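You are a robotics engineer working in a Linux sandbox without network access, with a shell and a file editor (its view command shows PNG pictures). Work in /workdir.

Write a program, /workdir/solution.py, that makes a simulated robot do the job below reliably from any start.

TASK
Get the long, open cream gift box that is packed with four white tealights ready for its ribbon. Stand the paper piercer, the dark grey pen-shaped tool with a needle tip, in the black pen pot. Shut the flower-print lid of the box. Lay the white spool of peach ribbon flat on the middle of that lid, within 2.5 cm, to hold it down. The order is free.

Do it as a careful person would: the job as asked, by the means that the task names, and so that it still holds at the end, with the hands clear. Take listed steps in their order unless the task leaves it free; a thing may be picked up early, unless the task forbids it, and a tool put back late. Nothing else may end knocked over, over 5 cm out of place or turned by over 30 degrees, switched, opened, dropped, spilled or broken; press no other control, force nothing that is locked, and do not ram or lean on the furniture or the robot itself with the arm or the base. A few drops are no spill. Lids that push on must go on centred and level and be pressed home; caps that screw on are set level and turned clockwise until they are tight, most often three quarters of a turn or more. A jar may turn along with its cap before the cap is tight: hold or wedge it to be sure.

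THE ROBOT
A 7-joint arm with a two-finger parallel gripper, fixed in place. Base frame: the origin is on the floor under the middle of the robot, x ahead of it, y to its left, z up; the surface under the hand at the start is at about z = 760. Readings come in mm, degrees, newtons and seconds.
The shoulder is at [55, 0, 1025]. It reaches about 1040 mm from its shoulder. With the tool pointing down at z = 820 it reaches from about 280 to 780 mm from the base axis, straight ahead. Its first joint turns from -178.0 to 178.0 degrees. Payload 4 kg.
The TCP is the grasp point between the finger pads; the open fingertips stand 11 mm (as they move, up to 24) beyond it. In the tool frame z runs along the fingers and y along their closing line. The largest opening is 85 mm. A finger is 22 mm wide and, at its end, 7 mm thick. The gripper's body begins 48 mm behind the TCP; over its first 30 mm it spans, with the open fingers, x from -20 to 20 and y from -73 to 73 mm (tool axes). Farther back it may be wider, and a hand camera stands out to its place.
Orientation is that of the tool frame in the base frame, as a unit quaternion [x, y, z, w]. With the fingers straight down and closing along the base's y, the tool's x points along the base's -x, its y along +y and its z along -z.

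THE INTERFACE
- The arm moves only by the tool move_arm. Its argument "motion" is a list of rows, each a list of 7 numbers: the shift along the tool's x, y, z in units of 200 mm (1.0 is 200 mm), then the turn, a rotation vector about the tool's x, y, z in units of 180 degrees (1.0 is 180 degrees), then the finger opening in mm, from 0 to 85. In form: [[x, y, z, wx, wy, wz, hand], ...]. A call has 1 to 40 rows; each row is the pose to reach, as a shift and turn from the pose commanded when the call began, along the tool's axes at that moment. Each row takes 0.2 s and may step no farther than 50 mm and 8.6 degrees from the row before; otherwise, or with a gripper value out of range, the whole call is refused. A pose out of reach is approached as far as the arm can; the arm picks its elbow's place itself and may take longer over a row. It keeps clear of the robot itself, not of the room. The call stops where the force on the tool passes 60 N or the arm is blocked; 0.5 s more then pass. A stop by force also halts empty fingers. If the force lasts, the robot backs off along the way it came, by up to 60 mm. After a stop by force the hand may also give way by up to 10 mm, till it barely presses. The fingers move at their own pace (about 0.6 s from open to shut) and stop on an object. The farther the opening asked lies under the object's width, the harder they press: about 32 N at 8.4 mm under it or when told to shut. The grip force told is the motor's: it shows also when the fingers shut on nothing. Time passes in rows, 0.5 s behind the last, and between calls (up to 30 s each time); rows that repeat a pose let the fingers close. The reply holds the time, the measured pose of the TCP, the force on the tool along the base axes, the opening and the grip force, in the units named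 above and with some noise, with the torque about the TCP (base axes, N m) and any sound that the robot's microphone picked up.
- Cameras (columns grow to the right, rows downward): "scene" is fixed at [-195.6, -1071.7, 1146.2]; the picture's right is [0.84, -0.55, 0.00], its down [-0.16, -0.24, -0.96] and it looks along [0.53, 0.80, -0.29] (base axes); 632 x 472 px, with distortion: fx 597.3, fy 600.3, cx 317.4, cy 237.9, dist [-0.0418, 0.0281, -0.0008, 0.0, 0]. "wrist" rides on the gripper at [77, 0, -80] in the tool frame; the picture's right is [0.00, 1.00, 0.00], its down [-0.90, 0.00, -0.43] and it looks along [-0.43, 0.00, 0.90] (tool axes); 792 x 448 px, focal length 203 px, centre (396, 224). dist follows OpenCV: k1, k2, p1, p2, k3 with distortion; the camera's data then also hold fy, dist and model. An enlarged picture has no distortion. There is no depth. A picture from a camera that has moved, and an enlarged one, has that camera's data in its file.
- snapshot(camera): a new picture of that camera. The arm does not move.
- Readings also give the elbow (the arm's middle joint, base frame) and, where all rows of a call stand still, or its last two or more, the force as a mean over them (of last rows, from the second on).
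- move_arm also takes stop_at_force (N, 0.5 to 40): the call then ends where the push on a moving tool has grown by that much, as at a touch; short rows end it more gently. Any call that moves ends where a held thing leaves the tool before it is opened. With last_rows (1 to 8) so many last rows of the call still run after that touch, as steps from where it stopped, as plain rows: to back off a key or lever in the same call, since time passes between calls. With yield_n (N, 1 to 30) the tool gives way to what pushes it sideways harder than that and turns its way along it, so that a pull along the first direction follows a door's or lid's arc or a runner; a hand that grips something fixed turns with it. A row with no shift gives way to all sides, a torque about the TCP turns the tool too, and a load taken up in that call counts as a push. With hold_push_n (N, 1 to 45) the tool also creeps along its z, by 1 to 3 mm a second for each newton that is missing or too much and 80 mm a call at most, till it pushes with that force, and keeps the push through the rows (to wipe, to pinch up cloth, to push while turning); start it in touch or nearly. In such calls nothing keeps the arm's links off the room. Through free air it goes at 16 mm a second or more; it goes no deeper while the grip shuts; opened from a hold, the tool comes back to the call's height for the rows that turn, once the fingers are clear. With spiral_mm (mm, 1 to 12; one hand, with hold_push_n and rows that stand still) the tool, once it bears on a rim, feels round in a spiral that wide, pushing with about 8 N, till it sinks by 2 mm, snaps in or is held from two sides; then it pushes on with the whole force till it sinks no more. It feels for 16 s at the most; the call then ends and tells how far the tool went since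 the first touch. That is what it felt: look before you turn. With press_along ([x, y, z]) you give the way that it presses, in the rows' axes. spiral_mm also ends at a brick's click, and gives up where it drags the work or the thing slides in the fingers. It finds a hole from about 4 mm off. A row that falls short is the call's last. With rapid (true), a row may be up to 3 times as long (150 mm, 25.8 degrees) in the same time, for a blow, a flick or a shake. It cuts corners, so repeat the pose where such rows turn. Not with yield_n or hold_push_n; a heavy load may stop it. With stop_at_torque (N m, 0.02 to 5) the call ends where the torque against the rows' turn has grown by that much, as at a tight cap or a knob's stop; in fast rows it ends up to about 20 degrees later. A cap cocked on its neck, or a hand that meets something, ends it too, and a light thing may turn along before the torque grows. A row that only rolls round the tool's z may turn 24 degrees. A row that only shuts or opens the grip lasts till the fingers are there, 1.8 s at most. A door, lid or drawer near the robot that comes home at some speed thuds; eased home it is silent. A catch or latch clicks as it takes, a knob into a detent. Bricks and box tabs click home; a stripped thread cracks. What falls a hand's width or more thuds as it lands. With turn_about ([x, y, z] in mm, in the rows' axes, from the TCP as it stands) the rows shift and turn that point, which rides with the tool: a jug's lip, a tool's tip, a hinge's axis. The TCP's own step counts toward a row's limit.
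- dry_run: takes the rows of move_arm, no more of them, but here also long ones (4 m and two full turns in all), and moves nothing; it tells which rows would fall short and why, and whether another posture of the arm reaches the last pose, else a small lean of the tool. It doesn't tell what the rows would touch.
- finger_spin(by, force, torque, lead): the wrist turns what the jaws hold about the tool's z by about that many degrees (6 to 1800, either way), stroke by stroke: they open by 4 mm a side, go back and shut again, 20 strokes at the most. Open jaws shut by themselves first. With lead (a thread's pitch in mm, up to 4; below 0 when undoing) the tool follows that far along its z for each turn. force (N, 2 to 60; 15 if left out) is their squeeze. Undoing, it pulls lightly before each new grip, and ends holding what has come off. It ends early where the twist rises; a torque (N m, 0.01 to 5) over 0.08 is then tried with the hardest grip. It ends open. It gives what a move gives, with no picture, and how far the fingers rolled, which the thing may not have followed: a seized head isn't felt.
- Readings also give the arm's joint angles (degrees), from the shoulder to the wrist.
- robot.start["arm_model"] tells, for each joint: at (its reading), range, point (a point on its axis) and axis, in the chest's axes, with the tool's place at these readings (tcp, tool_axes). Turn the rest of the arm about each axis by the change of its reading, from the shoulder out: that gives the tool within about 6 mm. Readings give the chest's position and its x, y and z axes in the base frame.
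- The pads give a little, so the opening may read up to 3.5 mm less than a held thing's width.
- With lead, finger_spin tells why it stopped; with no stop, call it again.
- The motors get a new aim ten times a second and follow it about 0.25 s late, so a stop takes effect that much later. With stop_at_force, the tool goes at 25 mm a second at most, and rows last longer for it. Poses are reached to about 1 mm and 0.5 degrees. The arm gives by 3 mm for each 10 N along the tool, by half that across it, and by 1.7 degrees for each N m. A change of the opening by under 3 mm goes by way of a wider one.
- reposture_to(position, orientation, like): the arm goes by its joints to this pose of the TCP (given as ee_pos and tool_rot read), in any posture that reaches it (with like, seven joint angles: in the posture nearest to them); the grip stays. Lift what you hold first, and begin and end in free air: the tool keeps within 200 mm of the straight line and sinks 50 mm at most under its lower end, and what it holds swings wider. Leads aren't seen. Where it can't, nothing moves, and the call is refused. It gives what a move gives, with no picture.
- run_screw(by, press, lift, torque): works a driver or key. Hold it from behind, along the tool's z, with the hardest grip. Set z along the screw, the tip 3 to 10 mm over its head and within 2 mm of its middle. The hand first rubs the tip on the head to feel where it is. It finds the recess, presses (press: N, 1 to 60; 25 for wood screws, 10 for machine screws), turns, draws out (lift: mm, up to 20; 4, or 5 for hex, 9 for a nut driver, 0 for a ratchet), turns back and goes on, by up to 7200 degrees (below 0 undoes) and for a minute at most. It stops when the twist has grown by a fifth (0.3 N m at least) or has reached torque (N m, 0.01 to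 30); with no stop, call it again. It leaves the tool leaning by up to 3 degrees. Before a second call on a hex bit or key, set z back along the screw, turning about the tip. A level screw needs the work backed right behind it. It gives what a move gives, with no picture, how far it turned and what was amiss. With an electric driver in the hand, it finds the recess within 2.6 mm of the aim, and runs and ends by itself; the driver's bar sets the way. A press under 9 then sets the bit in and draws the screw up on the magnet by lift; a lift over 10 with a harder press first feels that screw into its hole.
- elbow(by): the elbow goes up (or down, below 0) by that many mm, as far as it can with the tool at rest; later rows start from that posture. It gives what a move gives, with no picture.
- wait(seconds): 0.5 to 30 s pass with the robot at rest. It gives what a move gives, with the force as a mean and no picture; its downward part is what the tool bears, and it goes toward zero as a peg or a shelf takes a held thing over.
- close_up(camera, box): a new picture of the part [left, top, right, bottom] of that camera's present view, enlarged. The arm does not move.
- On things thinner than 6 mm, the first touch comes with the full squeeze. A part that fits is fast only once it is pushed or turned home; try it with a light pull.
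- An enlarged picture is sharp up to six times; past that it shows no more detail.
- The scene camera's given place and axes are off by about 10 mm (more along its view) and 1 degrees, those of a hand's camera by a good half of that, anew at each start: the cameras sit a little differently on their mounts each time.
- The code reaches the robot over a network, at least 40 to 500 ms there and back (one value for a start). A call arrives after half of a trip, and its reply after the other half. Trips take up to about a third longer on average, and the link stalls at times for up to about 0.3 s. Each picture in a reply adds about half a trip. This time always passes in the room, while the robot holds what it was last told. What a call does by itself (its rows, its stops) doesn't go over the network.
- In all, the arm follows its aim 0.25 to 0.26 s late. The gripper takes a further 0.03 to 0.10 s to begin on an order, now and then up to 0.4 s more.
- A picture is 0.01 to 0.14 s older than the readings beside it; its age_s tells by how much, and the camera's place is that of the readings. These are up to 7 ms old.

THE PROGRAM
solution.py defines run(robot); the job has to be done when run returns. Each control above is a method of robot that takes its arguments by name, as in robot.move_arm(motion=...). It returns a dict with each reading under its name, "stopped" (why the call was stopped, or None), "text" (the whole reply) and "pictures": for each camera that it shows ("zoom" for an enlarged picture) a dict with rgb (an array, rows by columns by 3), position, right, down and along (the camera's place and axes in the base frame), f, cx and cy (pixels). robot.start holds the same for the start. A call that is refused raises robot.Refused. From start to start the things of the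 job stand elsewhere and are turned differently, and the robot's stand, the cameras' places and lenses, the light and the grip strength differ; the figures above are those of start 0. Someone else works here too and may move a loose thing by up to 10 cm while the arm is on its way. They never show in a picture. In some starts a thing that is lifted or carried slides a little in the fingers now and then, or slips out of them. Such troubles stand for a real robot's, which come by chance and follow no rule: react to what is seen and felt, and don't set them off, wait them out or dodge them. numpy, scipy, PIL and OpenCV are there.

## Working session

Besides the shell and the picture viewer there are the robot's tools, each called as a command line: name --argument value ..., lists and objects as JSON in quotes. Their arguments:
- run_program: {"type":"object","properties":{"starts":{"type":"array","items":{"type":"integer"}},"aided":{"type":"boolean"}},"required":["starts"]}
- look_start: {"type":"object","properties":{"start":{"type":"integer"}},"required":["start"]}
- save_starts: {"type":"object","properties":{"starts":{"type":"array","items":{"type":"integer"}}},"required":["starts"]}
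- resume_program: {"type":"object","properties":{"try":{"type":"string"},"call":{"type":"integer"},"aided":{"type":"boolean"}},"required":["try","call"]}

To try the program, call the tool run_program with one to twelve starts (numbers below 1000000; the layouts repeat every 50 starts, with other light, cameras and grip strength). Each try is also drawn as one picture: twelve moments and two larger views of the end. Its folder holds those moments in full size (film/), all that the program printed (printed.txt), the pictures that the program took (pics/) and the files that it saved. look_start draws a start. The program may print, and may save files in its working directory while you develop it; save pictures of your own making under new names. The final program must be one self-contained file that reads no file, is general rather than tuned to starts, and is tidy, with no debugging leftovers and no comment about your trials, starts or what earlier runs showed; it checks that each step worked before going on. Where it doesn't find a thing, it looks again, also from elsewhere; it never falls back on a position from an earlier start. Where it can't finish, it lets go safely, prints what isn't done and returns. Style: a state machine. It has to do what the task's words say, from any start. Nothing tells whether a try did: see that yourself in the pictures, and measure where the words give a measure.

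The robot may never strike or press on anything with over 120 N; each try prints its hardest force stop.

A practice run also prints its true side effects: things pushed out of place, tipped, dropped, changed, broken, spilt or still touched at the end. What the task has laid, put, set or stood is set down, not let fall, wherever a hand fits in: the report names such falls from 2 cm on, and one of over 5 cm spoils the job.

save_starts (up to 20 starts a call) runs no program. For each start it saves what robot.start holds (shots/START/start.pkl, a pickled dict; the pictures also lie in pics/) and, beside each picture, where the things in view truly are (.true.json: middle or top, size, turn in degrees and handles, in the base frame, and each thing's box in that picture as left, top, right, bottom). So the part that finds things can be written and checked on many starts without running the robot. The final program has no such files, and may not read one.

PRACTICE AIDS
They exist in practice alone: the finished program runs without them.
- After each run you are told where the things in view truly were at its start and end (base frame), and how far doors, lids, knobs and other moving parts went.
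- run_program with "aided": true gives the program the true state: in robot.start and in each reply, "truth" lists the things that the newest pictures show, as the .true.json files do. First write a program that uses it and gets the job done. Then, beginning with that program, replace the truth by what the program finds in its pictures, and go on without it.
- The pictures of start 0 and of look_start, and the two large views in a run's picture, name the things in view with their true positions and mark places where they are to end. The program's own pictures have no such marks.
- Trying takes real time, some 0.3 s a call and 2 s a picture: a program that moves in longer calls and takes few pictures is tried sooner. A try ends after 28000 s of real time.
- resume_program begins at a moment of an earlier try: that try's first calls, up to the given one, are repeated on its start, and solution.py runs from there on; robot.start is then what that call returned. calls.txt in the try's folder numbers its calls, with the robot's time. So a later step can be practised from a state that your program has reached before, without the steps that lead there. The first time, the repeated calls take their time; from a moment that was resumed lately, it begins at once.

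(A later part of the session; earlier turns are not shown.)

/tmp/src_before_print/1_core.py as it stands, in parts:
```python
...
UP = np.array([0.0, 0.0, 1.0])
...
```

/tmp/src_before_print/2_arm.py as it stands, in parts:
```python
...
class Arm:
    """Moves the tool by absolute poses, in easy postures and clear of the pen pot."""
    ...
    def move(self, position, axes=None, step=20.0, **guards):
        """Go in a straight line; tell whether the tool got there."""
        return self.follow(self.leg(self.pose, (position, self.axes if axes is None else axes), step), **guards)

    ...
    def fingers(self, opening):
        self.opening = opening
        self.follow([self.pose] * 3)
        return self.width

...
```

```bash
cd /workdir && cat src/1_core.py src/2_arm.py
```

```text
"""Get the tealight gift box ready for its ribbon.

A state machine shuts the lid, stands the paper piercer in the pen pot and lays
the ribbon spool on the lid. Things are found with the hand camera, looked at
again right before they are touched, and every step is checked afterwards.
Lengths are in mm, angles in degrees, forces in N.
"""
from collections import Counter
from contextlib import suppress
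from dataclasses import dataclass, replace
from functools import lru_cache
from itertools import combinations, product

import cv2
import numpy as np
from scipy import ndimage, optimize
from scipy.spatial.transform import Rotation

UP = np.array([0.0, 0.0, 1.0])
TABLE = 760.0
CLUTTER_HEIGHT = 45.0               # of the things that lie about on the table
OPEN = 85.0
WRIST_TURN = 145.0                  # either way from the plain posture, whatever the elbow does

BOX_LENGTH, BOX_WIDTH, BOX_HEIGHT = 162.0, 40.0, 20.0
TEALIGHT_RADIUS, TEALIGHT_PITCH, TEALIGHT_TOP = 18.0, 38.2, 16.0
SPOOL_RADIUS, SPOOL_HOLE, SPOOL_HEIGHT = 41.5, 10.0, 13.0
PIERCER_LENGTH, BARREL_LENGTH, PIERCER_RADIUS = 133.0, 111.0, 5.0
POT_RADIUS, POT_HEIGHT, POT_FLOOR, PENS_HEIGHT = 40.0, 98.0, 4.0, 180.0
PAD_LENGTH, PAD_WIDTH, PAD_HEIGHT = 433.0, 279.0, 5.0

BACK_HOLD = 22.0                    # from the piercer's back end to the pinch, past its rounded tail
OVER_PENS = PENS_HEIGHT + 8         # the needle's height before it goes down
NEEDLE_GAP = 44.0                   # the most that it may be left over the pot's floor
PEN_CLEARANCE = 7.0                 # a leaning pen slips at a light touch
ROUND_PIERCER = 24.0                # the opening with which the fingers go down round it
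LET_GO = 15.0                       # the opening that frees it between the pens
ON_SPOOL = 72.0                     # the opening asked to hold the spool
SPOOL_CARRY = TABLE + 47.0          # its underside clears the clutter, yet it cannot fall far


class Setback(Exception):
    """A step did not go as planned; the state machine looks again and retries."""


# --------------------------------------------------------------------------
# Geometry
# --------------------------------------------------------------------------

def norm(vector):
    return np.linalg.norm(vector, axis=-1)


def wrap(angle):
    return (angle + 180.0) % 360.0 - 180.0


def bearing(vector):
    return float(np.degrees(np.arctan2(vector[1], vector[0])))


def level(heading):
    """The horizontal unit vector of that heading."""
    return np.array([np.cos(np.radians(heading)), np.sin(np.radians(heading)), 0.0])


def at_height(point, z):
    return np.array([point[0], point[1], z], float)


def apart(a, b):
    """Horizontal distance."""
    return norm(np.asarray(a)[..., :2] - np.asarray(b)[..., :2])


def turn(axis, angle):
    return cv2.Rodrigues(np.asarray(axis, float) * np.radians(angle))[0]


def angle_between(a, b):
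    return np.degrees(np.arccos(np.clip((np.trace(a.T @ b) - 1) / 2, -1, 1)))


def attitude(heading, tilt=0.0):
    """Tool axes with the camera on the side of `heading` and the fingers leaning that way."""
    return turn(UP, heading) @ turn([0, 1, 0], -tilt) @ np.diag([1.0, -1.0, -1.0])


def facing(axes):
    """The heading of an attitude."""
    return bearing(axes[:, 1]) + 90


def ring(centre, radius):
    return centre + radius * np.array([level(heading) for heading in range(0, 360, 30)])


def grid(centre, half, cell):
    """Points of a level square grid, indexed [row along y, column along x]."""
    steps = np.arange(-half, half + cell / 2, cell)
    x, y = np.meshgrid(steps, steps)
    return np.dstack([x, y, np.zeros_like(x)]) + centre


# --------------------------------------------------------------------------
# The hand's shape, in tool axes
# --------------------------------------------------------------------------

def finger_reach(opening):
    """How far the fingertips stand beyond the TCP; their links swing as they close."""
    return np.sqrt(57.2 ** 2 - (opening / 2 - 5.1) ** 2) - 32.7


def fingertip_pose(point, axes, opening, edge=0.0):
    """The TCP's place that brings the fingertips, `edge` along their width, to that point."""
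    return point - axes @ [edge, 0.0, finger_reach(opening)]


def bar(start, end, half_thickness, half_width, spacing):
    """Points on the faces of a bar that runs between two (y, z) places."""
    start, end = np.array([0, *start], float), np.array([0, *end], float)
    along = end - start
    across = np.cross([1.0, 0, 0], along) / norm(along)
    sizes = (norm(along), 2 * half_thickness, 2 * half_width)
    a, b, c = np.meshgrid(*(np.linspace(-1, 1, int(size / spacing) + 2) for size in sizes))
    on_face = np.max(np.abs([a, b, c]), axis=0) == 1
    return (start + np.outer((a[on_face] + 1) / 2, along)
            + np.outer(b[on_face] * half_thickness, across)
            + np.outer(c[on_face] * half_width, [1, 0, 0]))


@lru_cache(maxsize=None)
def hand_parts(opening):
    """Surface points of the pads, finger links and palm, one array for each convex part."""
    gap, tip = opening / 2, finger_reach(opening)
    crank = np.array([57.0, -64.0]) + np.array([4.0, -22.0]) * opening / OPEN
    finger = [bar((gap + 3.5, tip), (gap + 3.5, tip - 38), 3.5, 11, 5),
              bar((gap + 10.5, tip - 6), (gap + 10.5, tip - 38), 3.5, 11, 5),
              bar((gap + 2, tip - 44), (gap + 32, tip - 46), 7, 13, 6),
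              bar((gap + 25, tip - 47), crank, 7, 13, 7),
              bar((gap + 7, tip - 45), (13, -77), 7, 19, 8)]
    return finger + [part * [1, -1, 1] for part in finger] + [bar((0, -48), (0, -95), 40, 20, 9)]


@lru_cache(maxsize=None)
def hand_points(opening):
    return np.vstack(hand_parts(opening))


# Spheres (x, y, z, radius) round the hand, its camera and the wrist.
HAND_SPHERES = np.array([(0, 45, -50, 32), (0, -45, -50, 32), (0, 0, -70, 40), (77, 0, -95, 28),
                         (-40, 0, -102, 28), (0, 0, -125, 58), (45, 0, -150, 48), (0, 0, -200, 50),
                         (0, 0, -255, 52), (0, 0, -310, 58)], float)


# --------------------------------------------------------------------------
# The arm
# --------------------------------------------------------------------------

class Arm:
    """Moves the tool by absolute poses, in easy postures and clear of the pen pot."""

    def __init__(self, robot):
        self.robot = robot
        self.reading = robot.start
        model = robot.start["arm_model"]
        points = np.array(model["point"])
        self.shoulder = at_height(points[0], points[1][2]) + robot.start["chest position"]
        self.upper_arm = norm(points[3] - points[1])
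        self.forearm = norm(points[5] - points[3])
        self.hand_length = norm(model["tcp"] - points[5])
        self.opening = OPEN
        self.load = np.zeros((0, 4))
        self.pot = None
        self.position, self.axes = self.measured
        self.arrivals = 0

    @property
    def measured(self):
        return (np.array(self.reading["ee_pos"], float),
                Rotation.from_quat(self.reading["tool_rot"]).as_matrix())

    @property
    def pose(self):
        return self.position, self.axes

    @property
    def width(self):
        return self.reading["width"]

    @property
    def holding(self):
        return self.width > self.opening + 6

    def outward(self, point):
        return bearing(point - self.shoulder)

    def works_at(self, point):
        """Whether that place on the table is neither too near, too far nor behind the robot."""
        return 230 < apart(point, self.shoulder) < 960 and -135 < self.outward(point) < 90

    def posture(self, position, axes):
        """Joint angles, elbow and wrist with the elbow on top; None out of reach."""
        wrist = position - self.hand_length * axes[:, 2]
        span = wrist - self.shoulder
        cosine = ((span @ span - self.upper_arm ** 2 - self.forearm ** 2)
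                  / (2 * self.upper_arm * self.forearm))
        if abs(cosine) > 1:
            return None
        bend = np.arccos(cosine)
        lean = np.arccos(span[2] / norm(span)) - np.arctan2(
            self.forearm * np.sin(bend), self.upper_arm + self.forearm * cosine)
        swing = np.arctan2(span[1], span[0])
        out = np.array([np.cos(swing), np.sin(swing), 0.0])
        side = np.array([-out[1], out[0], 0.0])
        ahead = out * np.sin(lean + bend) + UP * np.cos(lean + bend)
        under = out * np.cos(lean + bend) - UP * np.sin(lean + bend)
        x, y, z = axes.T
        twist = np.arctan2(-z @ side, z @ under)
        hinge = side * np.cos(twist) + under * np.sin(twist)
        joints = [swing, lean, 0.0, bend, twist, np.arccos(np.clip(z @ ahead, -1, 1)),
                  np.arctan2(x @ hinge, -y @ hinge)]
        return np.degrees(joints), wrist - self.forearm * ahead, wrist

    def strain(self, position, axes):
        """How awkward a pose is for the joints; infinite near a limit or a singularity."""
        posture = self.posture(position, axes)
        if posture is None:
            return np.inf
        bend, twist, flex, roll = posture[0][3:]
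        if not (16 <= bend <= 132 and 18 <= flex <= 112 and abs(twist) <= 115 and abs(roll) <= 172):
            return np.inf
        return ((twist / 90) ** 2 + (roll / 120) ** 2 + ((flex - 65) / 70) ** 2
                + ((bend - 75) / 80) ** 2)

    def pot_gap(self, position, axes, opening=None):
        """The room between the arm, with what it holds, and the pens; a pot not yet found may be anywhere."""
        side = (self.opening if opening is None else opening) / 2 + 6
        spheres = np.vstack([HAND_SPHERES, self.load, (0, side, 5, 22), (0, -side, 5, 22)])
        centres, radii = spheres[:, :3] @ axes.T + position, spheres[:, 3]
        posture = self.posture(position, axes)
        if posture is not None:
            centres = np.vstack([centres, np.linspace(posture[2], posture[1], 5)])
            radii = np.append(radii, np.linspace(60, 110, 5))
        beside = 0 if self.pot is None else np.maximum(apart(centres, self.pot) - POT_RADIUS - 8, 0)
        above = np.maximum(centres[:, 2] - TABLE - PENS_HEIGHT, 0)
        return np.min(np.hypot(beside, above) - radii)

    def effort(self, poses, opening, least_gap=8.0):
        """The worst strain of those poses, and more the nearer one of them comes to the pot."""
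        worst = max(self.strain(*pose) for pose in poses)
        if worst == np.inf:
            return worst
        gap = min(self.pot_gap(*pose, opening) for pose in poses)
        return worst + (max(55 - gap, 0) / 15) ** 2 if gap >= least_gap else np.inf

    def within_reach(self, position, axes):
        """That place, drawn toward the shoulder as far as the outstretched arm needs."""
        span = position - self.hand_length * axes[:, 2] - self.shoulder
        longest = 0.985 * (self.upper_arm + self.forearm)
        excess = norm(span[:2]) - np.sqrt(max(longest ** 2 - span[2] ** 2, 0))
        return position - level(bearing(span)) * max(excess, 0)

    def leg(self, start, end, step, swing=7.0, curved=False):
        """Poses from start to end. The hand turns the way round that spares its last joint."""
        (p0, a0), (p1, a1) = start, end
        out0, out1 = self.outward(p0), self.outward(p1)
        spin = wrap(facing(a1) - out1) - wrap(facing(a0) - out0) + out1 - out0
        if angle_between(a0, a1) < 20:
            spin = wrap(spin)
        rest = Rotation.from_matrix(a0.T @ turn(UP, -spin) @ a1).as_rotvec(degrees=True)
        radii = apart([p0, p1], self.shoulder)
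        length = max(1.3 * norm(p1 - p0), np.radians(abs(out1 - out0)) * radii.max()) if curved else norm(p1 - p0)
        count = int(np.ceil(max(length / step, (abs(spin) + norm(rest)) / swing, 1e-3)))
        poses = []
        for share in np.arange(1, count + 1) / count:
            position = p0 + (p1 - p0) * share
            axes = turn(UP, spin * share) @ a0 @ turn(rest, share)
            if curved and share < 1:
                round_base = self.shoulder + level(out0 + (out1 - out0) * share) * np.interp(share, [0, 1], radii)
                position = self.within_reach(at_height(round_base, position[2]), axes)
            poses.append((position, axes))
        return poses

    def note(self, reading, aim):
        """Take in a reply, keep track of the commanded pose, and tell whether the aim was reached."""
        self.reading = reading
        position, axes = self.measured
        arrived = (not reading["stopped"] and norm(position - aim[0]) < 6
                   and angle_between(axes, aim[1]) < 2)
        self.arrivals = self.arrivals + 1 if arrived else 0
        trust = max(1 / (self.arrivals + 1), 0.25)
        error = Rotation.from_matrix(aim[1].T @ axes).as_rotvec(degrees=True)
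        self.position = aim[0] + (position - aim[0]) * trust
        self.axes = aim[1] @ turn(error, trust)
        return arrived

    def follow(self, poses, **guards):
        """Run through the poses; tell whether the last one was reached."""
        for first in range(0, len(poses), 40):
            part = poses[first:first + 40]
            rows = [[*(self.axes.T @ (position - self.position) / 200),
                     *(Rotation.from_matrix(self.axes.T @ axes).as_rotvec() / np.pi), self.opening]
                    for position, axes in part]
            if not self.note(self.robot.move_arm(motion=np.array(rows).tolist(), **guards), part[-1]):
                return False
        return True

    def move(self, position, axes=None, step=20.0, **guards):
        """Go in a straight line; tell whether the tool got there."""
        return self.follow(self.leg(self.pose, (position, self.axes if axes is None else axes), step), **guards)

    def touch(self, position, axes=None, force=3.0, step=2.5):
        """Go slowly toward that place; tell whether something stopped the tool on the way."""
        return not self.move(position, axes, step, stop_at_force=force)

    def fingers(self, opening):
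        self.opening = opening
        self.follow([self.pose] * 3)
        return self.width

    def weight(self):
        """The downward pull on the tool at rest."""
        return -self.robot.wait(seconds=1.5)["force"][2]

    def route(self, start, end, height=0.0, step=35.0, gaps=(25, 60)):
        """Up, across and down: the lowest way from that height on that clears the pot as well as its ends do."""
        wanted = np.clip(min(self.pot_gap(*start), self.pot_gap(*end)) - 3, *gaps)
        lowest = max(height, min(start[0][2], end[0][2]))
        for z in np.arange(lowest, max(lowest, TABLE + 380) + 1, 35):
            over_start, over_end = ((self.within_reach(at_height(p, max(p[2], z)), a), a)
                                    for p, a in (start, end))
            poses = self.leg(over_start, over_end, step, curved=True)
            if min(self.pot_gap(*pose) for pose in [over_start, *poses]) >= wanted:
                break
        if over_start[0][2] > start[0][2]:
            poses = self.leg(start, over_start, step) + poses
        if over_end[0][2] > end[0][2]:
            poses += self.leg(over_end, end, step)
        return poses

    def low_route(self, position, axes):
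        """A way for a held thing, which rises only where it must."""
        return self.route(self.pose, (position, axes), max(self.position[2], position[2]), 22, (-3, 12))

    def low_route_cost(self, position, axes):
        return max(min(self.strain(*pose), 9) + (pose[0][2] - self.position[2]) / 4
                   for pose in self.low_route(position, axes))

    def travel(self, position, axes, height=TABLE + 95):
        """Take the empty hand through free air to that pose; if it sticks, by way of the plain posture."""
        if not self.follow(self.route(self.pose, (position, axes), height)):
            self.unwind()
            if not self.follow(self.route(self.pose, (position, axes), height)):
                raise Setback("the arm did not get to its aim")

    def carry(self, poses):
        if not (self.follow(poses) and self.holding):
            raise Setback("the arm did not get to its aim" if self.holding else "what was held slipped out")

    def unwind(self):
        """Rise, and take the plain posture: elbow on top, camera facing away from the base."""
        out = self.outward(self.position)
        position, axes = at_height(self.shoulder + level(out) * 450, TABLE + 310), attitude(out, 10)
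        if not self.follow(self.route(self.pose, (position, axes), TABLE + 160)):
            self.move(self.within_reach(at_height(self.position, position[2]), self.axes))
        with suppress(self.robot.Refused):
            self.note(self.robot.reposture_to(
                position=position.tolist(), orientation=Rotation.from_matrix(axes).as_quat().tolist(),
                like=self.posture(position, axes)[0].tolist()), (position, axes))
```

```bash
cd /workdir && cat src/5_pot.py && cat dev/drop.py && ls runs | tail -30
```

```text
# --------------------------------------------------------------------------
# A way between the pens
# --------------------------------------------------------------------------

def backdrop_mask(view, near):
    """Where a picture shows the pale table or the wooden floor, also through the pot's mesh."""
    hue, saturation, value = cv2.split(cv2.cvtColor(cv2.GaussianBlur(view.colour, (0, 0), 0.7), cv2.COLOR_RGB2HSV))
    pale = (saturation < 0.28) & (value > 0.42)
    wooden = (abs(hue - 28) < 12) & (saturation < 0.62) & (value > 0.3)
    wire = np.ones((int(1.1 * view.focal / norm(near - view.place)) * 2 + 1,) * 2, np.uint8)
    mask = cv2.morphologyEx((pale | wooden).astype(np.uint8), cv2.MORPH_CLOSE, wire)
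    return cv2.morphologyEx(mask, cv2.MORPH_OPEN, wire).astype(np.float32)


def solid_voxels(views, voxels):
    """Where something stands: there all views see one and the same colour, and no backdrop."""
    middle = voxels.mean(axis=(0, 1, 2))
    tints, things, seen = [], [], 0
    for view in views:
        colour = view.blurred(view.colour, middle, 2.0)
        tints.append(view.sample(colour / (colour.sum(axis=2, keepdims=True) + 0.15), voxels)[0])
        backdrop, in_sight = view.sample(backdrop_mask(view, middle), voxels)
        things.append((1 - backdrop) * in_sight)
        seen = seen + in_sight
    tints, things = np.array(tints), np.array(things)
    agreeing = np.max([thing * np.sum(things * np.exp(-(norm(tints - tint) / 0.12) ** 2), axis=0)
                       for tint, thing in zip(tints, things)], axis=0)
    solidity = (agreeing - 0.5 * (seen - things.sum(axis=0))) / np.maximum(seen, 4)
    solid = ndimage.gaussian_filter(solidity, (1.6, 0.7, 0.7), mode="nearest") > 0.42
    return ndimage.binary_opening(solid, np.ones((3, 2, 2)))


@dataclass
class Pen:
    """A stick in the pot, measured from the middle of the pot's foot."""
    top: np.ndarray
    lean: np.ndarray    # its run for each mm of height
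    radius: float


def find_pens(views, pot, cell=1.5):
    """The pens' parts over the rim are sought in columns that fan out as leaning pens do.

    Only a thick pen stands free of the rim. A ballpoint's bright button does not show.
    """
    apex = 150.0
    heights = np.arange(POT_HEIGHT + 12, PENS_HEIGHT + 2, 2.0)
    columns = grid(np.zeros(3), 54, cell)
    voxels = np.array([columns * (z + apex) / (POT_HEIGHT + apex) + UP * z for z in heights])
    solid = solid_voxels(views, voxels + pot)
    taken, pens = solid[3:].any(axis=0), []
    while taken.any():
        depth = ndimage.gaussian_filter(ndimage.distance_transform_edt(taken) * cell, 0.7) * taken
        peak = np.unravel_index(depth.argmax(), depth.shape)
        from_peak = norm(columns - columns[peak])
        points = voxels[solid & (from_peak < depth[peak] + 3)]
        taken &= from_peak > depth[peak] + 5
        if len(points) < 25:
            continue
        middle, height = points.mean(axis=0), points[:, 2].max()
        off_rim = norm(middle[:2]) < POT_RADIUS - 15
        if off_rim and depth[peak] <= 5.8 and any(norm(pen.top[:2]) < POT_RADIUS - 15 for pen in pens):
            continue
        thick = off_rim or depth[peak] > 5.8
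        usual_lean = UP if thick else (middle + UP * apex) / (middle[2] + apex)
        rises = points[:, 2] - middle[2]
        lean = (rises @ (points - middle) / len(points) + 300 * usual_lean) / (rises.var() + 300)
        radius, to_top = (9.5, -5) if thick else (4.0, 2) if height > 155 else (5.3, 12)
        pens.append(Pen(middle + lean * (height + to_top - middle[2]), lean, radius))
    return pens


class PotRoom:
    """How much room the pens and the wall leave on the way down to each millimetre of the pot."""
    HALF, HEIGHT = 90, 220

    def __init__(self, pot, pens):
        self.pot = pot
        flat = grid(np.zeros(3), self.HALF, 1).astype(np.float32)
        self.room = np.empty((self.HEIGHT, *flat.shape[:2]), np.float32)
        for z in range(self.HEIGHT):
            room = np.hypot(norm(flat) - POT_RADIUS + 1, max(z - POT_HEIGHT + 2, 0)) - 2
            for pen in pens:
                over = z - (pen.top[2] - 0.6 * pen.radius)
                beside = apart(flat, pen.top + pen.lean * min(z - pen.top[2], 0))
                room = np.minimum(room, np.hypot(beside, max(over, 0)) - pen.radius)
            self.room[z] = room
        self.room = np.minimum.accumulate(self.room[::-1])[::-1]

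    def at(self, offsets):
        """The room at those offsets from the middle of the pot's foot."""
        cells = np.rint(offsets).astype(np.int32) + [self.HALF, self.HALF, 0]
        x, y, z = np.moveaxis(np.clip(cells, 0, np.array(self.room.shape[::-1]) - 1), -1, 0)
        return self.room[z, y, x]


@dataclass(frozen=True)
class BackGrip:
    """The lying piercer taken near its back end, with the fingers leaning toward its needle."""
    tilt: float

    @property
    def along(self):
        return np.array([np.cos(np.radians(self.tilt)), 0.0, np.sin(np.radians(self.tilt))])

    def point(self, from_needle):
        """Places on the held piercer's axis, in tool axes."""
        above = np.cross([0.0, 1.0, 0.0], self.along)
        pinch = np.array([-11.0, 0.0, finger_reach(2 * PIERCER_RADIUS)]) + above * (PIERCER_RADIUS - 0.5)
        return pinch + np.multiply.outer(PIERCER_LENGTH - BACK_HOLD - np.asarray(from_needle), self.along)

    def pose(self, piercer):
        axes = attitude(piercer.heading, self.tilt)
        pinch = piercer.foot - level(piercer.heading) * (BARREL_LENGTH / 2 - BACK_HOLD)
        return fingertip_pose(pinch, axes, ROUND_PIERCER, -11), axes

    def raising(self, position, heading):
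        """Poses that lift the piercer a little and set the hand upright, the needle low over the table."""
        attitudes = [attitude(heading, tilt) for tilt in (self.tilt, *np.linspace(self.tilt, 0, 11))]
        lifts = [10] + [20 + ((attitudes[0] - axes) @ self.point(0))[2] for axes in attitudes[1:]]
        return [(position + UP * lift, axes) for lift, axes in zip(lifts, attitudes)]


@dataclass
class Insertion:
    """The needle's place and the tool's axes as the fingers let go; they come from straight above."""
    grip: BackGrip
    needle: np.ndarray
    axes: np.ndarray
    room: float

    @property
    def position(self):
        return self.needle - self.axes @ self.grip.point(0)

    @property
    def hover(self):
        return self.position + UP * (TABLE + OVER_PENS - self.needle[2]), self.axes

    def approach(self, arm, start):
        """Poses that take the hand, low and upright, to the pot's side, and from there up and over the pens."""
        position, axes = self.hover
        height = start[0][2] + CLUTTER_HEIGHT - 10
        place = position + level(bearing(start[0] - position)) * min(apart(start[0], position), 150)
        beside = at_height(place, height), attitude(facing(axes) + arm.outward(place) - arm.outward(position))
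        return (arm.route(start, beside, height, step=25)
                + arm.route(beside, self.hover, position[2], step=25, gaps=(-3, 60)))


def plan_insertions(arm, pens, grips):
    """Ways into the pot, the best first: clear of the pens, deep, and near the rim it will lean on."""
    hand = hand_points(LET_GO)
    hand = hand[hand[:, 2] > -85]
    stations = np.arange(0.0, PIERCER_LENGTH, 4.0)
    radii = np.concatenate([np.zeros(len(hand)), np.interp(stations, [0, 21, 22, 45], [0.5, 0.5, 3, 5]) - 2])
    gaps = np.arange(NEEDLE_GAP - 3, 0, -4)
    spots = np.array([(x, y, POT_FLOOR + z) for x, y, z in product(range(-15, 16, 3), range(-15, 16, 3), gaps)
                      if np.hypot(x, y) <= 15], np.float32)
    plans = []
    for grip, heading, lean in product(grips, range(0, 360, 10), (0, 3, 6, 10)):
        axes = attitude(heading, grip.tilt - 90 + lean)
        position = pens.pot - axes @ grip.point(0)
        strain = max(arm.strain(position + UP * z, axes) for z in (POT_FLOOR + 15, 100, OVER_PENS))
        if strain == np.inf:
            continue
        offsets = ((np.vstack([hand, grip.point(stations)]) - grip.point(0)) @ axes.T).astype(np.float32)
        near = pens.at(offsets + UP * 15) < 22
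        room = (pens.at(offsets[near] + spots[:, None]) - radii[near]).min(axis=1, initial=20)
        toward_rim = -spots @ level(heading) if lean > 0 else -norm(spots[:, :2])
        merit = np.minimum(room, PEN_CLEARANCE) - 0.05 * spots[:, 2] + 0.06 * toward_rim - 0.2 * strain
        best = merit.argmax()
        plan = Insertion(grip, pens.pot + spots[best], axes, room[best])
        if arm.strain(*plan.hover) < np.inf:
            plans.append((merit[best], plan))
    return [plan for _, plan in sorted(plans, key=lambda entry: -entry[0])]
import sys
# usage: drop.py toward side down dlean [opening] [dside-lean]
a=[float(x) for x in sys.argv[1:]]+[15,0][len(sys.argv)-5:]
src=open('/workdir/src/1_core.py').read()+open('/workdir/src/2_arm.py').read()
src+=f'''
def run(robot):
    toward,side,down,dlean,opening,roll={a}
    import os; rng=np.random.default_rng(int.from_bytes(os.urandom(4),'big')); toward+=rng.uniform(-.7,.7); side+=rng.uniform(-.7,.7); down+=rng.uniform(-.7,.7)
    arm=Arm(robot); arm.opening=0
    along=np.array([0.5,0,0.866]); point=np.array([-11.0,0,finger_reach(10)])+np.cross([0,1.0,0],along)*4.5+111*along
    needle=arm.position+arm.axes@point; h=facing(arm.axes)
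    axes=turn(level(h),roll)@arm.axes@turn([0,1,0],dlean)
    goal=needle-level(h)*toward+level(h+90)*side-UP*down
    print(np.round([toward,side,down],1))
    arm.move(goal-axes@point,axes,step=2)
    arm.fingers(opening); arm.move(arm.position+UP*90,step=7)
'''
open('/workdir/solution.py','w').write(src)
050_start157
050_start159
051_start30
051_start31
051_start32
051_start33
051_start34
051_start35
051_start36
051_start37
051_start38
051_start39
052_start38
052_start88
053_start88
054_start88
055_start88
056_start88
057_start88
058_start88
059_start88
060_start88
061_start88
062_start88
063_start88
064_start88
065_start88
066_start88
067_start88
068_start88
```

```bash
cd /workdir && cat solution.py | tail -20; sed -n 85,100p runs/052_start88/calls.txt | cut -c1-200; sed -n 85,100p runs/051_start38/calls.txt | cut -c1-200
```

```text
    def unwind(self):
        """Rise, and take the plain posture: elbow on top, camera facing away from the base."""
        out = self.outward(self.position)
        position, axes = at_height(self.shoulder + level(out) * 450, TABLE + 310), attitude(out, 10)
        if not self.follow(self.route(self.pose, (position, axes), TABLE + 160)):
            self.move(self.within_reach(at_height(self.position, position[2]), self.axes))
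        with suppress(self.robot.Refused):
            self.note(self.robot.reposture_to(
                position=position.tolist(), orientation=Rotation.from_matrix(axes).as_quat().tolist(),
                like=self.posture(position, axes)[0].tolist()), (position, axes))

def run(robot):
    ims=[]
    for i in range(14):
        r=robot.close_up(camera='wrist',box=[264,20,528,170]); ims.append(r['pictures']['zoom']['rgb'].astype(np.float32).mean(axis=2))
        z=r['pictures']['zoom']; print(r.get('t'),z['position'],z['along'],z.get('age_s'))
    ref=np.mean(ims[-3:],axis=0)
    d=[np.clip(128+4*cv2.GaussianBlur(i-ref,(0,0),1.5),0,255).astype(np.uint8)[::2,::2] for i in ims[:11]]+[ref.astype(np.uint8)[::2,::2]]
    cv2.imwrite('diffs.png',np.vstack([np.hstack(d[k:k+4]) for k in (0,4,8)]))
85 178.8 s move_arm
86 180.2 s move_arm
87 180.2 s close_up
88 183.2 s move_arm
89 183.3 s close_up
90 187.9 s move_arm
91 187.9 s close_up
92 188.1 s close_up
93 195.1 s move_arm
94 197.7 s move_arm
95 197.7 s close_up
96 199.2 s move_arm
97 202.3 s move_arm
98 210.2 s move_arm
99 210.2 s close_up
100 215.7 s move_arm
85 190.3 s close_up
86 193.4 s move_arm
87 193.5 s close_up
88 198.2 s move_arm
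89 198.2 s close_up
90 198.4 s close_up
91 205.7 s move_arm
92 208.3 s move_arm
93 208.4 s close_up
94 209.9 s move_arm
95 213.1 s move_arm
96 216.5 s move_arm
97 219.1 s move_arm
98 220.1 s reposture_to
99 225.2 s move_arm
100 225.2 s close_up
```

```bash
cd /workdir && cat src/1_core.py src/2_arm.py > solution.py && cat >> solution.py <<'EOF'

def run(robot):
    robot.wait(seconds=1.0)
    arm=Arm(robot); arm.opening=0; arm.fingers(15); arm.move(arm.position+UP*90,step=7)
EOF
for r in 047_start113 046_start68 045_start63 049_start121; do echo $r; sed -n 88,98p runs/$r/calls.txt | tr '\n' ';'; echo; done
```

```text
047_start113
88 230.2 s move_arm;89 230.5 s close_up;90 231.1 s close_up;91 238.8 s move_arm;92 241.7 s move_arm;93 242.1 s close_up;94 244.0 s move_arm;95 247.5 s move_arm;96 254.6 s move_arm;97 254.9 s close_up;98 258.5 s move_arm;
046_start68
88 214.6 s move_arm;89 215.0 s close_up;90 220.9 s move_arm;91 221.3 s close_up;92 221.9 s close_up;93 229.6 s move_arm;94 232.5 s move_arm;95 232.9 s close_up;96 234.8 s move_arm;97 238.2 s move_arm;98 240.9 s move_arm;
045_start63
88 201.5 s move_arm;89 203.4 s move_arm;90 203.5 s close_up;91 203.6 s close_up;92 211.1 s move_arm;93 213.6 s move_arm;94 213.7 s close_up;95 215.1 s move_arm;96 218.3 s move_arm;97 219.6 s move_arm;98 219.7 s close_up;
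049_start121
88 226.7 s move_arm;89 228.3 s move_arm;90 228.6 s close_up;91 229.1 s close_up;92 236.7 s move_arm;93 239.5 s move_arm;94 239.8 s close_up;95 241.7 s move_arm;96 245.1 s move_arm;97 253.3 s move_arm;98 253.6 s close_up;
```

resume_program --try "051_start38" --call 93

```text
start 38: the program ran to its end; ended at 215 s after 3 calls; force stops 0; side effects: none; picture: runs/069_start38/film.png
truly, at the start (base frame, mm): paper piercer middle [682.0, -266.0, 770.0], turned -64.0 degrees; pen pot top [455.0, -538.0, 764.0], turned -169.0 degrees; flowered gift box lid middle [617.0, -207.0, 806.0], turned to 110.0 degrees (shut 0.0, open 135.0); peach ribbon spool middle [781.0, -180.0, 771.0], turned -8.0 degrees; pencil middle [465.0, -508.0, 849.0], turned -107.0 degrees; pen middle [435.0, -517.0, 835.0], turned -49.0 degrees; pen middle [427.0, -542.0, 835.0], turned 13.0 degrees; pencil middle [444.0, -568.0, 849.0], turned 72.0 degrees; marker pen middle [472.0, -537.0, 831.0], turned -63.0 degrees; pen middle [473.0, -560.0, 835.0], turned 127.0 degrees; pen pot middle [455.0, -538.0, 809.0], turned -169.0 degrees; tealight middle [602.0, -268.0, 773.0], turned 111.0 degrees; tealight middle [595.0, -231.0, 773.0], turned 44.0 degrees; bone folder middle [629.0, -407.0, 768.0], turned -148.0 degrees; flowered gift box middle [591.0, -212.0, 774.0], turned -79.0 degrees; tealight middle [587.0, -193.0, 773.0], turned -23.0 degrees
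truly, at the end (base frame, mm): paper piercer middle [436.0, -554.0, 829.0], turned -152.0 degrees; pen pot top [455.0, -538.0, 764.0], turned -169.0 degrees; flowered gift box lid middle [589.0, -213.0, 784.0], turned to -0.0 degrees (shut 0.0, open 135.0); peach ribbon spool middle [781.0, -180.0, 771.0], turned -8.0 degrees; pencil middle [444.0, -568.0, 849.0], turned 72.0 degrees; pencil middle [465.0, -508.0, 849.0], turned -107.0 degrees; pen middle [427.0, -542.0, 835.0], turned 13.0 degrees; pen middle [473.0, -560.0, 835.0], turned 127.0 degrees; pen middle [435.0, -517.0, 835.0], turned -49.0 degrees; marker pen middle [472.0, -537.0, 831.0], turned -63.0 degrees; pen pot middle [455.0, -538.0, 809.0], turned -169.0 degrees; bone folder middle [629.0, -407.0, 768.0], turned -148.0 degrees; peach paper sheet middle [595.0, -700.0, 760.0], its own corners [[517.0, -598.0, 761.0], [525.0, -808.0, 760.0], [672.0, -802.0, 760.0], [665.0, -593.0, 760.0]], 100% lying open; tape runner middle [735.0, -478.0, 773.0], turned 6.0 degrees; ink pad lid middle [740.0, -640.0, 773.0], turned -90.0 degrees; ink pad middle [740.0, -640.0, 767.0], turned -90.0 degrees
truly, parts that move: flowered gift box lid turns from 0 (shut) to 135 (open) degrees: 110 at the start, -0 to 110 on the way, -0 at the end; green gift box lid turns from 0 (shut) to 135 (open) degrees: -0 at the start, -0 to -0 on the way, -0 at the end
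```

resume_program --try "047_start113" --call 93

```text
start 113: the program ran to its end; ended at 250 s after 3 calls; force stops 0; side effects: none; picture: runs/070_start113/film.png
truly, at the start (base frame, mm): paper piercer middle [365.0, -600.0, 772.0], turned -109.0 degrees; pen pot top [214.0, -444.0, 764.0], turned -13.0 degrees; flowered gift box lid middle [360.0, -512.0, 808.0], turned to 110.0 degrees (shut 0.0, open 135.0); peach ribbon spool middle [515.0, -438.0, 767.0], turned 54.0 degrees; pencil middle [192.0, -468.0, 849.0], turned 49.0 degrees; pen middle [206.0, -417.0, 835.0], turned -77.0 degrees; marker pen middle [198.0, -438.0, 831.0], turned 94.0 degrees; pencil middle [235.0, -420.0, 849.0], turned -132.0 degrees; pen middle [223.0, -471.0, 835.0], turned 107.0 degrees; pen middle [241.0, -451.0, 835.0], turned 169.0 degrees; pen pot middle [214.0, -444.0, 809.0], turned -13.0 degrees
truly, at the end (base frame, mm): paper piercer middle [217.0, -445.0, 819.0], turned 22.0 degrees; pen pot top [214.0, -444.0, 764.0], turned -13.0 degrees; flowered gift box lid middle [337.0, -496.0, 784.0], turned to -0.0 degrees (shut 0.0, open 135.0); peach ribbon spool middle [515.0, -431.0, 769.0], turned 62.0 degrees; pencil middle [235.0, -420.0, 849.0], turned -132.0 degrees; pencil middle [193.0, -468.0, 850.0], turned 51.0 degrees; pen middle [206.0, -417.0, 835.0], turned -77.0 degrees; pen middle [241.0, -451.0, 835.0], turned 169.0 degrees; pen middle [223.0, -471.0, 835.0], turned 107.0 degrees; marker pen middle [197.0, -438.0, 831.0], turned 93.0 degrees; pen pot middle [214.0, -444.0, 809.0], turned -13.0 degrees; flowered gift box middle [339.0, -498.0, 774.0], turned -124.0 degrees; grid pad middle [334.0, -614.0, 763.0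], turned -135.0 degrees; bone folder middle [228.0, -662.0, 768.0], turned 167.0 degrees; finished gift middle [356.0, -699.0, 782.0], turned -177.0 degrees; ribbon middle [515.0, -435.0, 767.0], its own corners [[536.0, -459.0, 773.0], [536.0, -458.0, 764.0], [549.0, -425.0, 761.0], [551.0, -425.0, 770.0]], 21% lying open
truly, parts that move: flowered gift box lid turns from 0 (shut) to 135 (open) degrees: 110 at the start, -0 to 110 on the way, -0 at the end
```

resume_program --try "046_start68" --call 95

```text
start 68: the program ran to its end; ended at 240 s after 3 calls; force stops 0; side effects: none; picture: runs/071_start68/film.png
truly, at the start (base frame, mm): paper piercer middle [682.0, -166.0, 770.0], turned -64.0 degrees; pen pot top [370.0, -498.0, 764.0], turned 24.0 degrees; flowered gift box lid middle [617.0, -107.0, 806.0], turned to 110.0 degrees (shut 0.0, open 135.0); peach ribbon spool middle [720.0, -60.0, 771.0], turned -90.0 degrees; pencil middle [373.0, -466.0, 849.0], turned -95.0 degrees; pen middle [348.0, -481.0, 835.0], turned -40.0 degrees; marker pen middle [354.0, -503.0, 831.0], turned 130.0 degrees; pencil middle [367.0, -530.0, 849.0], turned 86.0 degrees; pen middle [396.0, -488.0, 835.0], turned -154.0 degrees; pen middle [394.0, -514.0, 835.0], turned 144.0 degrees; pen pot middle [370.0, -498.0, 809.0], turned 24.0 degrees; bone folder middle [629.0, -306.0, 768.0], turned -148.0 degrees; peach paper sheet middle [595.0, -600.0, 760.0], its own corners [[517.0, -498.0, 761.0], [525.0, -708.0, 760.0], [673.0, -702.0, 760.0], [665.0, -492.0, 760.0]], 100% lying open
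truly, at the end (base frame, mm): paper piercer middle [378.0, -496.0, 820.0], turned -16.0 degrees; pen pot top [370.0, -498.0, 764.0], turned 24.0 degrees; flowered gift box lid middle [589.0, -112.0, 784.0], turned to -0.0 degrees (shut 0.0, open 135.0); peach ribbon spool middle [720.0, -60.0, 771.0], turned -90.0 degrees; pencil middle [373.0, -466.0, 849.0], turned -95.0 degrees; pencil middle [367.0, -530.0, 849.0], turned 86.0 degrees; pen middle [348.0, -480.0, 835.0], turned -39.0 degrees; pen middle [396.0, -488.0, 835.0], turned -154.0 degrees; pen middle [394.0, -514.0, 835.0], turned 144.0 degrees; marker pen middle [353.0, -504.0, 832.0], turned 83.0 degrees; pen pot middle [370.0, -498.0, 809.0], turned 24.0 degrees; peach paper sheet middle [595.0, -600.0, 760.0], its own corners [[517.0, -498.0, 761.0], [525.0, -708.0, 760.0], [673.0, -702.0, 760.0], [665.0, -492.0, 760.0]], 100% lying open; bone folder middle [629.0, -306.0, 768.0], turned -148.0 degrees; ink pad lid middle [740.0, -540.0, 773.0], turned -90.0 degrees; tape runner middle [735.0, -378.0, 773.0], turned 6.0 degrees
truly, parts that move: flowered gift box lid turns from 0 (shut) to 135 (open) degrees: 110 at the start, -0 to 110 on the way, -0 at the end; green gift box lid turns from 0 (shut) to 135 (open) degrees: -0 at the start, -0 to -0 on the way, -0 at the end
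```

resume_program --try "045_start63" --call 94

```text
start 63: the program ran to its end; ended at 220 s after 3 calls; force stops 0; side effects: none; picture: runs/072_start63/film.png
truly, at the start (base frame, mm): paper piercer middle [365.0, -600.0, 772.0], turned -109.0 degrees; pen pot top [214.0, -444.0, 764.0], turned -13.0 degrees; flowered gift box lid middle [360.0, -512.0, 808.0], turned to 110.0 degrees (shut 0.0, open 135.0); peach ribbon spool middle [515.0, -438.0, 767.0], turned 54.0 degrees; pencil middle [192.0, -468.0, 849.0], turned 49.0 degrees; pen middle [206.0, -417.0, 835.0], turned -77.0 degrees; pencil middle [235.0, -420.0, 849.0], turned -132.0 degrees; marker pen middle [198.0, -438.0, 831.0], turned 94.0 degrees; pen middle [223.0, -471.0, 835.0], turned 107.0 degrees; pen middle [241.0, -451.0, 835.0], turned 169.0 degrees; pen pot middle [214.0, -444.0, 809.0], turned -13.0 degrees; tealight middle [307.0, -544.0, 775.0], turned 66.0 degrees; tealight middle [328.0, -513.0, 775.0], turned -1.0 degrees; bone folder middle [228.0, -661.0, 768.0], turned 167.0 degrees; flowered gift box middle [339.0, -497.0, 776.0], turned -124.0 degrees; tealight middle [349.0, -481.0, 775.0], turned -68.0 degrees
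truly, at the end (base frame, mm): paper piercer middle [236.0, -438.0, 828.0], turned 24.0 degrees; pen pot top [214.0, -444.0, 764.0], turned -13.0 degrees; flowered gift box lid middle [337.0, -496.0, 784.0], turned to -0.0 degrees (shut 0.0, open 135.0); peach ribbon spool middle [515.0, -438.0, 771.0], turned 55.0 degrees; pencil middle [235.0, -420.0, 849.0], turned -132.0 degrees; pencil middle [192.0, -468.0, 849.0], turned 50.0 degrees; pen middle [206.0, -417.0, 835.0], turned -77.0 degrees; pen middle [241.0, -451.0, 835.0], turned 170.0 degrees; pen middle [223.0, -471.0, 835.0], turned 107.0 degrees; marker pen middle [198.0, -438.0, 831.0], turned 94.0 degrees; pen pot middle [214.0, -444.0, 809.0], turned -13.0 degrees; flowered gift box middle [339.0, -498.0, 774.0], turned -124.0 degrees; grid pad middle [333.0, -615.0, 762.0], turned -135.0 degrees; bone folder middle [228.0, -662.0, 768.0], turned 167.0 degrees; finished gift middle [356.0, -699.0, 782.0], turned -177.0 degrees; ribbon middle [516.0, -440.0, 770.0], its own corners [[533.0, -467.0, 776.0], [534.0, -467.0, 767.0], [556.0, -429.0, 770.0], [555.0, -431.0, 779.0]], 20% lying open
truly, parts that move: flowered gift box lid turns from 0 (shut) to 135 (open) degrees: 110 at the start, -0 to 110 on the way, -0 at the end; green gift box lid turns from 0 (shut) to 135 (open) degrees: -0 at the start, -0 to -0 on the way, -0 at the end
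```

```bash
cd /workdir && cat dev/spy.py && cat dev/tr.sh && ls runs/050_start157 && grep -n -i "insert\|plan" runs/050_start157/trace.txt | head
```

```text
# ---- development only: logging of calls ----
import pickle, time, traceback
class Spy:
    def __init__(s,robot):
        s._r=robot; s.start=robot.start; s.Refused=robot.Refused; s.log=[]; s.out=open('trace.txt','w'); s.last=robot.start; s.tag=''; s.n=0
    def say(s,*a): print(*a,file=s.out,flush=True)
    def __getattr__(s,name):
        def call(**kw):
            s.n+=1
            try: r=getattr(s._r,name)(**kw)
            except s._r.Refused as e: s.say(s.n,name,'REFUSED',e); raise
            if r.get('pictures'):
                for c,p in r['pictures'].items():
                    p=dict(p); p['rgb']=cv2.imencode('.png',p['rgb'])[1]
                    s.log.append(dict(n=s.n,tag=s.tag,camera=kw.get('camera'),pic=p,seat=(s.job.eye.shift,s.job.eye.twist),**{k:s.last[k] for k in('ee_pos','tool_rot','width','t')}))
                s.say(s.n,'pic')
            elif 'ee_pos' in r:
                s.last=r
                s.say(s.n,name[:4],len(kw.get('motion',[])),'t',r['t'],r['ee_pos'],'F',r['force'],'w',r['width'],np.round(r['joint angles']).astype(int).tolist(),str(r['stopped'] or '')[:60])
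            return r
        return call
    def save(s):
        pickle.dump(dict(start=dict(s.start),log=s.log),open('log.pkl','wb')); s.out.close()
def brief(x):
    if isinstance(x,Sighting): return f'<{x.look.name}/{x.look.paint.__name__[6:]} {x.foot.round(1).tolist()} h{x.heading:.1f} L{x.likeness:.2f}>'
    if isinstance(x,Insertion): return f'<tilt {x.grip.tilt} needle {x.needle.round().tolist()} lean {np.degrees(np.arccos(-(x.axes@x.grip.along)[2])):.0f} head {facing(x.axes):.0f} room {x.room:.1f}>'
    if isinstance(x,np.ndarray): return str(x.round(1).tolist()) if x.size<5 else '..'
    if isinstance(x,(list,tuple)): return '['+' '.join(brief(i) for i in x[:3])+']'
    if isinstance(x,(float,np.floating)): return f'{x:.3f}'
    return str(x).replace('array','').replace('np.float64','')[:130]
def run(robot):
    spy=Spy(robot); G=globals()
    if 'wrist' not in robot.start.get('pictures',{}):
        spy.start=dict(robot.start); spy.start['pictures']=robot.snapshot(camera='wrist')['pictures']
    def traced(f,name):
        def g(*a,**k):
            t=time.process_time(); r=f(*a,**k)
            if spy.tag=='bring_spool' and name=='refine': return r
            spy.say('     ',name,brief(r),f'{time.process_time()-t:.1f}s'); return r
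        return g
    for n in 'refine search needle_end slip_mark lid_evidence plan_insertions plan_top_grip plan_roll plan_staging plan_draw plan_laying away_from_pad'.split(): G[n]=traced(G[n],n)
    SpoolPlanner.plain_grip=traced(SpoolPlanner.plain_grip,'plan_spool_grip'); SpoolPlanner.grip_and_winding=traced(SpoolPlanner.grip_and_winding,'plan_winding')
    Eye.calibrate=traced(Eye.calibrate,'calibrate'); Arm.weight=traced(Arm.weight,'weight')
    def staged(f,name):
        def g(self):
            spy.tag=name; spy.say('--',name,brief(self.box) if name=='lay_spool' else '')
            try: return f(self)
            except Setback as e: spy.say('!! SETBACK',e); raise
        return g
    for n in 'recover survey shut_lid check_lid measure_pot find_piercer roll_piercer shift_piercer take_piercer stand_piercer check_pot find_spool take_spool bring_spool lay_spool check_spool'.split(): setattr(Job,n,staged(getattr(Job,n),n))
    try: spy.job=Job(spy); G.get('prepare',lambda j:0)(spy.job); spy.job.run()
    finally: spy.save()
#!/bin/sh
# short view of a trace: states, setbacks, stops, results
cut -c1-${W:-150} /workdir/runs/$1/trace.txt | grep -v ' pic$' | grep -E "${2:-^--|^!!|REFUSED|refine|plan_|weight|slip_mark|needle_end|calibrate|away}"
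calls.txt
film
film.png
log.pkl
pics
printed.txt
solution.py
trace.txt
102:      plan_insertions [<tilt 60 needle [70.0, -528.0, 805.0] lean 3 head 190 room 7.0> <tilt 50 needle [67.0, -528.0, 805.0] lean 3 head 190 room 7.3> <tilt 60 needle [67.0, -528.0, 805.0] lean 6 head 160 room 7.1>] 4.9s
150:      plan_top_grip [[360.4, -685.8, 790.5] ..] 0.1s
151:      plan_staging <paper piercer/piercer [194.6, -402.3, 760.0] h195.0 L0.00> 0.4s
292:      plan_winding [SpoolGrip(heading=62.0, tilt=15) Winding(sweep=138, roll=([ 17.36645926, -17.98349501,   0.        ]), draw=([5.7547184 , 5.55726696, 0.        ]))] 1.5s
307:      plan_draw [[[478.4, -454.3, 821.3] ..] [[482.0, -450.8, 821.3] ..] [[485.6, -447.3, 821.3] ..]] 0.3s
313:      plan_laying SpoolGrip(heading=260, tilt=15) 0.1s
```

```bash
cd /workdir && cat runs/050_start157/printed.txt | cut -c1-300; ls runs/050_start157/film; for r in runs/04[3-9]_* runs/050_* runs/052_*; do echo -n "$r "; grep plan_insertions $r/trace.txt | tail -1 | sed -E 's/.*plan_insertions \[<([^>]*)>.*/\1/'; done
```

```text
While standing the piercer in the pot: the piercer has slid in the fingers.
The box is ready for its ribbon.
00_0s.png
01_28s.png
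02_44s.png
03_74s.png
04_92s.png
05_116s.png
06_149s.png
07_181s.png
08_218s.png
09_279s.png
10_332s.png
11_369s.png
runs/043_start25 tilt 50 needle [199.0, -579.0, 805.0] lean 6 head 180 room 7.4
runs/044_start25 tilt 60 needle [193.0, -582.0, 801.0] lean 6 head 150 room 7.2
runs/045_start52 tilt 50 needle [499.0, -633.0, 805.0] lean 0 head 80 room 6.6
runs/045_start53 tilt 50 needle [488.0, -539.0, 805.0] lean 3 head 80 room 7.3
runs/045_start54 tilt 60 needle [193.0, -366.0, 805.0] lean 3 head 60 room 7.3
runs/045_start55 tilt 60 needle [121.0, -494.0, 801.0] lean 6 head -20 room 7.0
runs/045_start56 tilt 60 needle [110.0, -366.0, 805.0] lean 6 head -20 room 7.1
runs/045_start57 tilt 60 needle [61.0, -534.0, 801.0] lean 6 head 180 room 7.1
runs/045_start58 tilt 60 needle [346.0, -426.0, 805.0] lean 6 head 220 room 7.2
runs/045_start59 tilt 60 needle [455.0, -585.0, 801.0] lean 3 head 170 room 7.5
runs/045_start60 tilt 60 needle [116.0, -586.0, 805.0] lean 3 head 120 room 6.6
runs/045_start63 tilt 60 needle [218.0, -445.0, 801.0] lean 6 head 180 room 7.0
runs/046_start113 runs/046_start61 tilt 60 needle [62.0, -597.0, 805.0] lean 3 head 150 room 6.9
runs/046_start62 tilt 60 needle [-24.0, -553.0, 801.0] lean 3 head -10 room 7.1
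runs/046_start64 tilt 60 needle [228.0, -527.0, 805.0] lean 3 head 190 room 7.2
runs/046_start65 tilt 60 needle [190.0, -530.0, 801.0] lean 3 head 20 room 7.1
runs/046_start66 tilt 60 needle [19.0, -682.0, 805.0] lean 6 head 30 room 7.5
runs/046_start67 tilt 60 needle [75.0, -498.0, 805.0] lean 6 head 200 room 7.5
runs/046_start68 tilt 50 needle [382.0, -495.0, 805.0] lean 3 head 180 room 7.3
runs/046_start69 tilt 60 needle [447.0, -495.0, 801.0] lean 6 head 150 room 7.5
runs/046_start70 tilt 60 needle [140.0, -442.0, 805.0] lean 3 head 170 room 7.1
runs/047_start113 tilt 60 needle [226.0, -435.0, 801.0] lean 3 head 210 room 7.1
runs/047_start64 tilt 60 needle [228.0, -528.0, 805.0] lean 3 head 190 room 7.4
runs/047_start71 tilt 60 needle [370.0, -511.0, 805.0] lean 3 head 50 room 7.1
runs/047_start72 tilt 60 needle [487.0, -591.0, 805.0] lean 3 head 80 room 7.5
runs/047_start73 tilt 60 needle [363.0, -483.0, 805.0] lean 3 head 80 room 8.3
runs/047_start74 tilt 60 needle [407.0, -667.0, 805.0] lean 6 head 90 room 6.4
runs/047_start75 tilt 60 needle [202.0, -581.0, 805.0] lean 3 head 170 room 7.9
runs/047_start76 tilt 60 needle [81.0, -585.0, 805.0] lean 3 head 10 room 7.7
runs/047_start77 tilt 60 needle [328.0, -379.0, 805.0] lean 6 head -10 room 7.2
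runs/047_start78 tilt 60 needle [356.0, -466.0, 805.0] lean 3 head 40 room 6.9
runs/048_start73 runs/049_start100 tilt 60 needle [143.0, -399.0, 805.0] lean 3 head 210 room 7.9
runs/049_start101 tilt 60 needle [104.0, -443.0, 805.0] lean 3 head 170 room 6.9
runs/049_start102 tilt 60 needle [511.0, -636.0, 805.0] lean 3 head 110 room 7.3
runs/049_start103 tilt 60 needle [483.0, -539.0, 805.0] lean 3 head 70 room 7.0
runs/049_start105 tilt 60 needle [136.0, -484.0, 805.0] lean 3 head 190 room 6.8
runs/049_start107 tilt 60 needle [70.0, -530.0, 805.0] lean 3 head 190 room 7.0
runs/049_start109 tilt 60 needle [457.0, -591.0, 805.0] lean 6 head 70 room 7.5
runs/049_start121 tilt 60 needle [382.0, -511.0, 805.0] lean 6 head 60 room 7.0
runs/049_start123 tilt 60 needle [363.0, -482.0, 805.0] lean 3 head 80 room 7.3
runs/049_start79 tilt 60 needle [134.0, -335.0, 805.0] lean 3 head 250 room 7.5
runs/050_start104 tilt 60 needle [215.0, -371.0, 805.0] lean 3 head 150 room 7.1
runs/050_start106 tilt 60 needle [111.0, -367.0, 801.0] lean 6 head -20 room 6.9
runs/050_start108 tilt 60 needle [349.0, -430.0, 805.0] lean 6 head 210 room 7.2
runs/050_start155 tilt 60 needle [116.0, -492.0, 801.0] lean 3 head -10 room 7.1
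runs/050_start157 tilt 60 needle [70.0, -528.0, 805.0] lean 3 head 190 room 7.0
runs/050_start159 tilt 60 needle [458.0, -590.0, 805.0] lean 6 head 70 room 6.8
runs/052_start38 tilt 60 needle [447.0, -550.0, 805.0] lean 3 head 60 room 7.3
runs/052_start88 tilt 60 needle [447.0, -551.0, 805.0] lean 3 head 50 room 6.8
```

```bash
cd /workdir && ls runs/071_start68 runs/071_start68/film runs/067_start88/film; cat runs/071_start68/calls.txt | tail -5; python -c "import mujoco" 2>&1 | tail -1
```

```text
runs/067_start88/film:
00_195s.png
01_195s.png
02_195s.png
03_195s.png
04_195s.png
05_195s.png
06_204s.png
07_204s.png
08_204s.png
09_204s.png
10_204s.png
11_204s.png

runs/071_start68:
calls.txt
film
film.png
pics
printed.txt
solution.py

runs/071_start68/film:
00_0s.png
01_13s.png
02_37s.png
03_52s.png
04_67s.png
05_89s.png
06_103s.png
07_127s.png
08_156s.png
09_181s.png
10_215s.png
11_240s.png
94 232.5 s move_arm
95 232.9 s close_up
96 234.9 s wait
97 236.4 s move_arm
98 240.0 s move_arm
```

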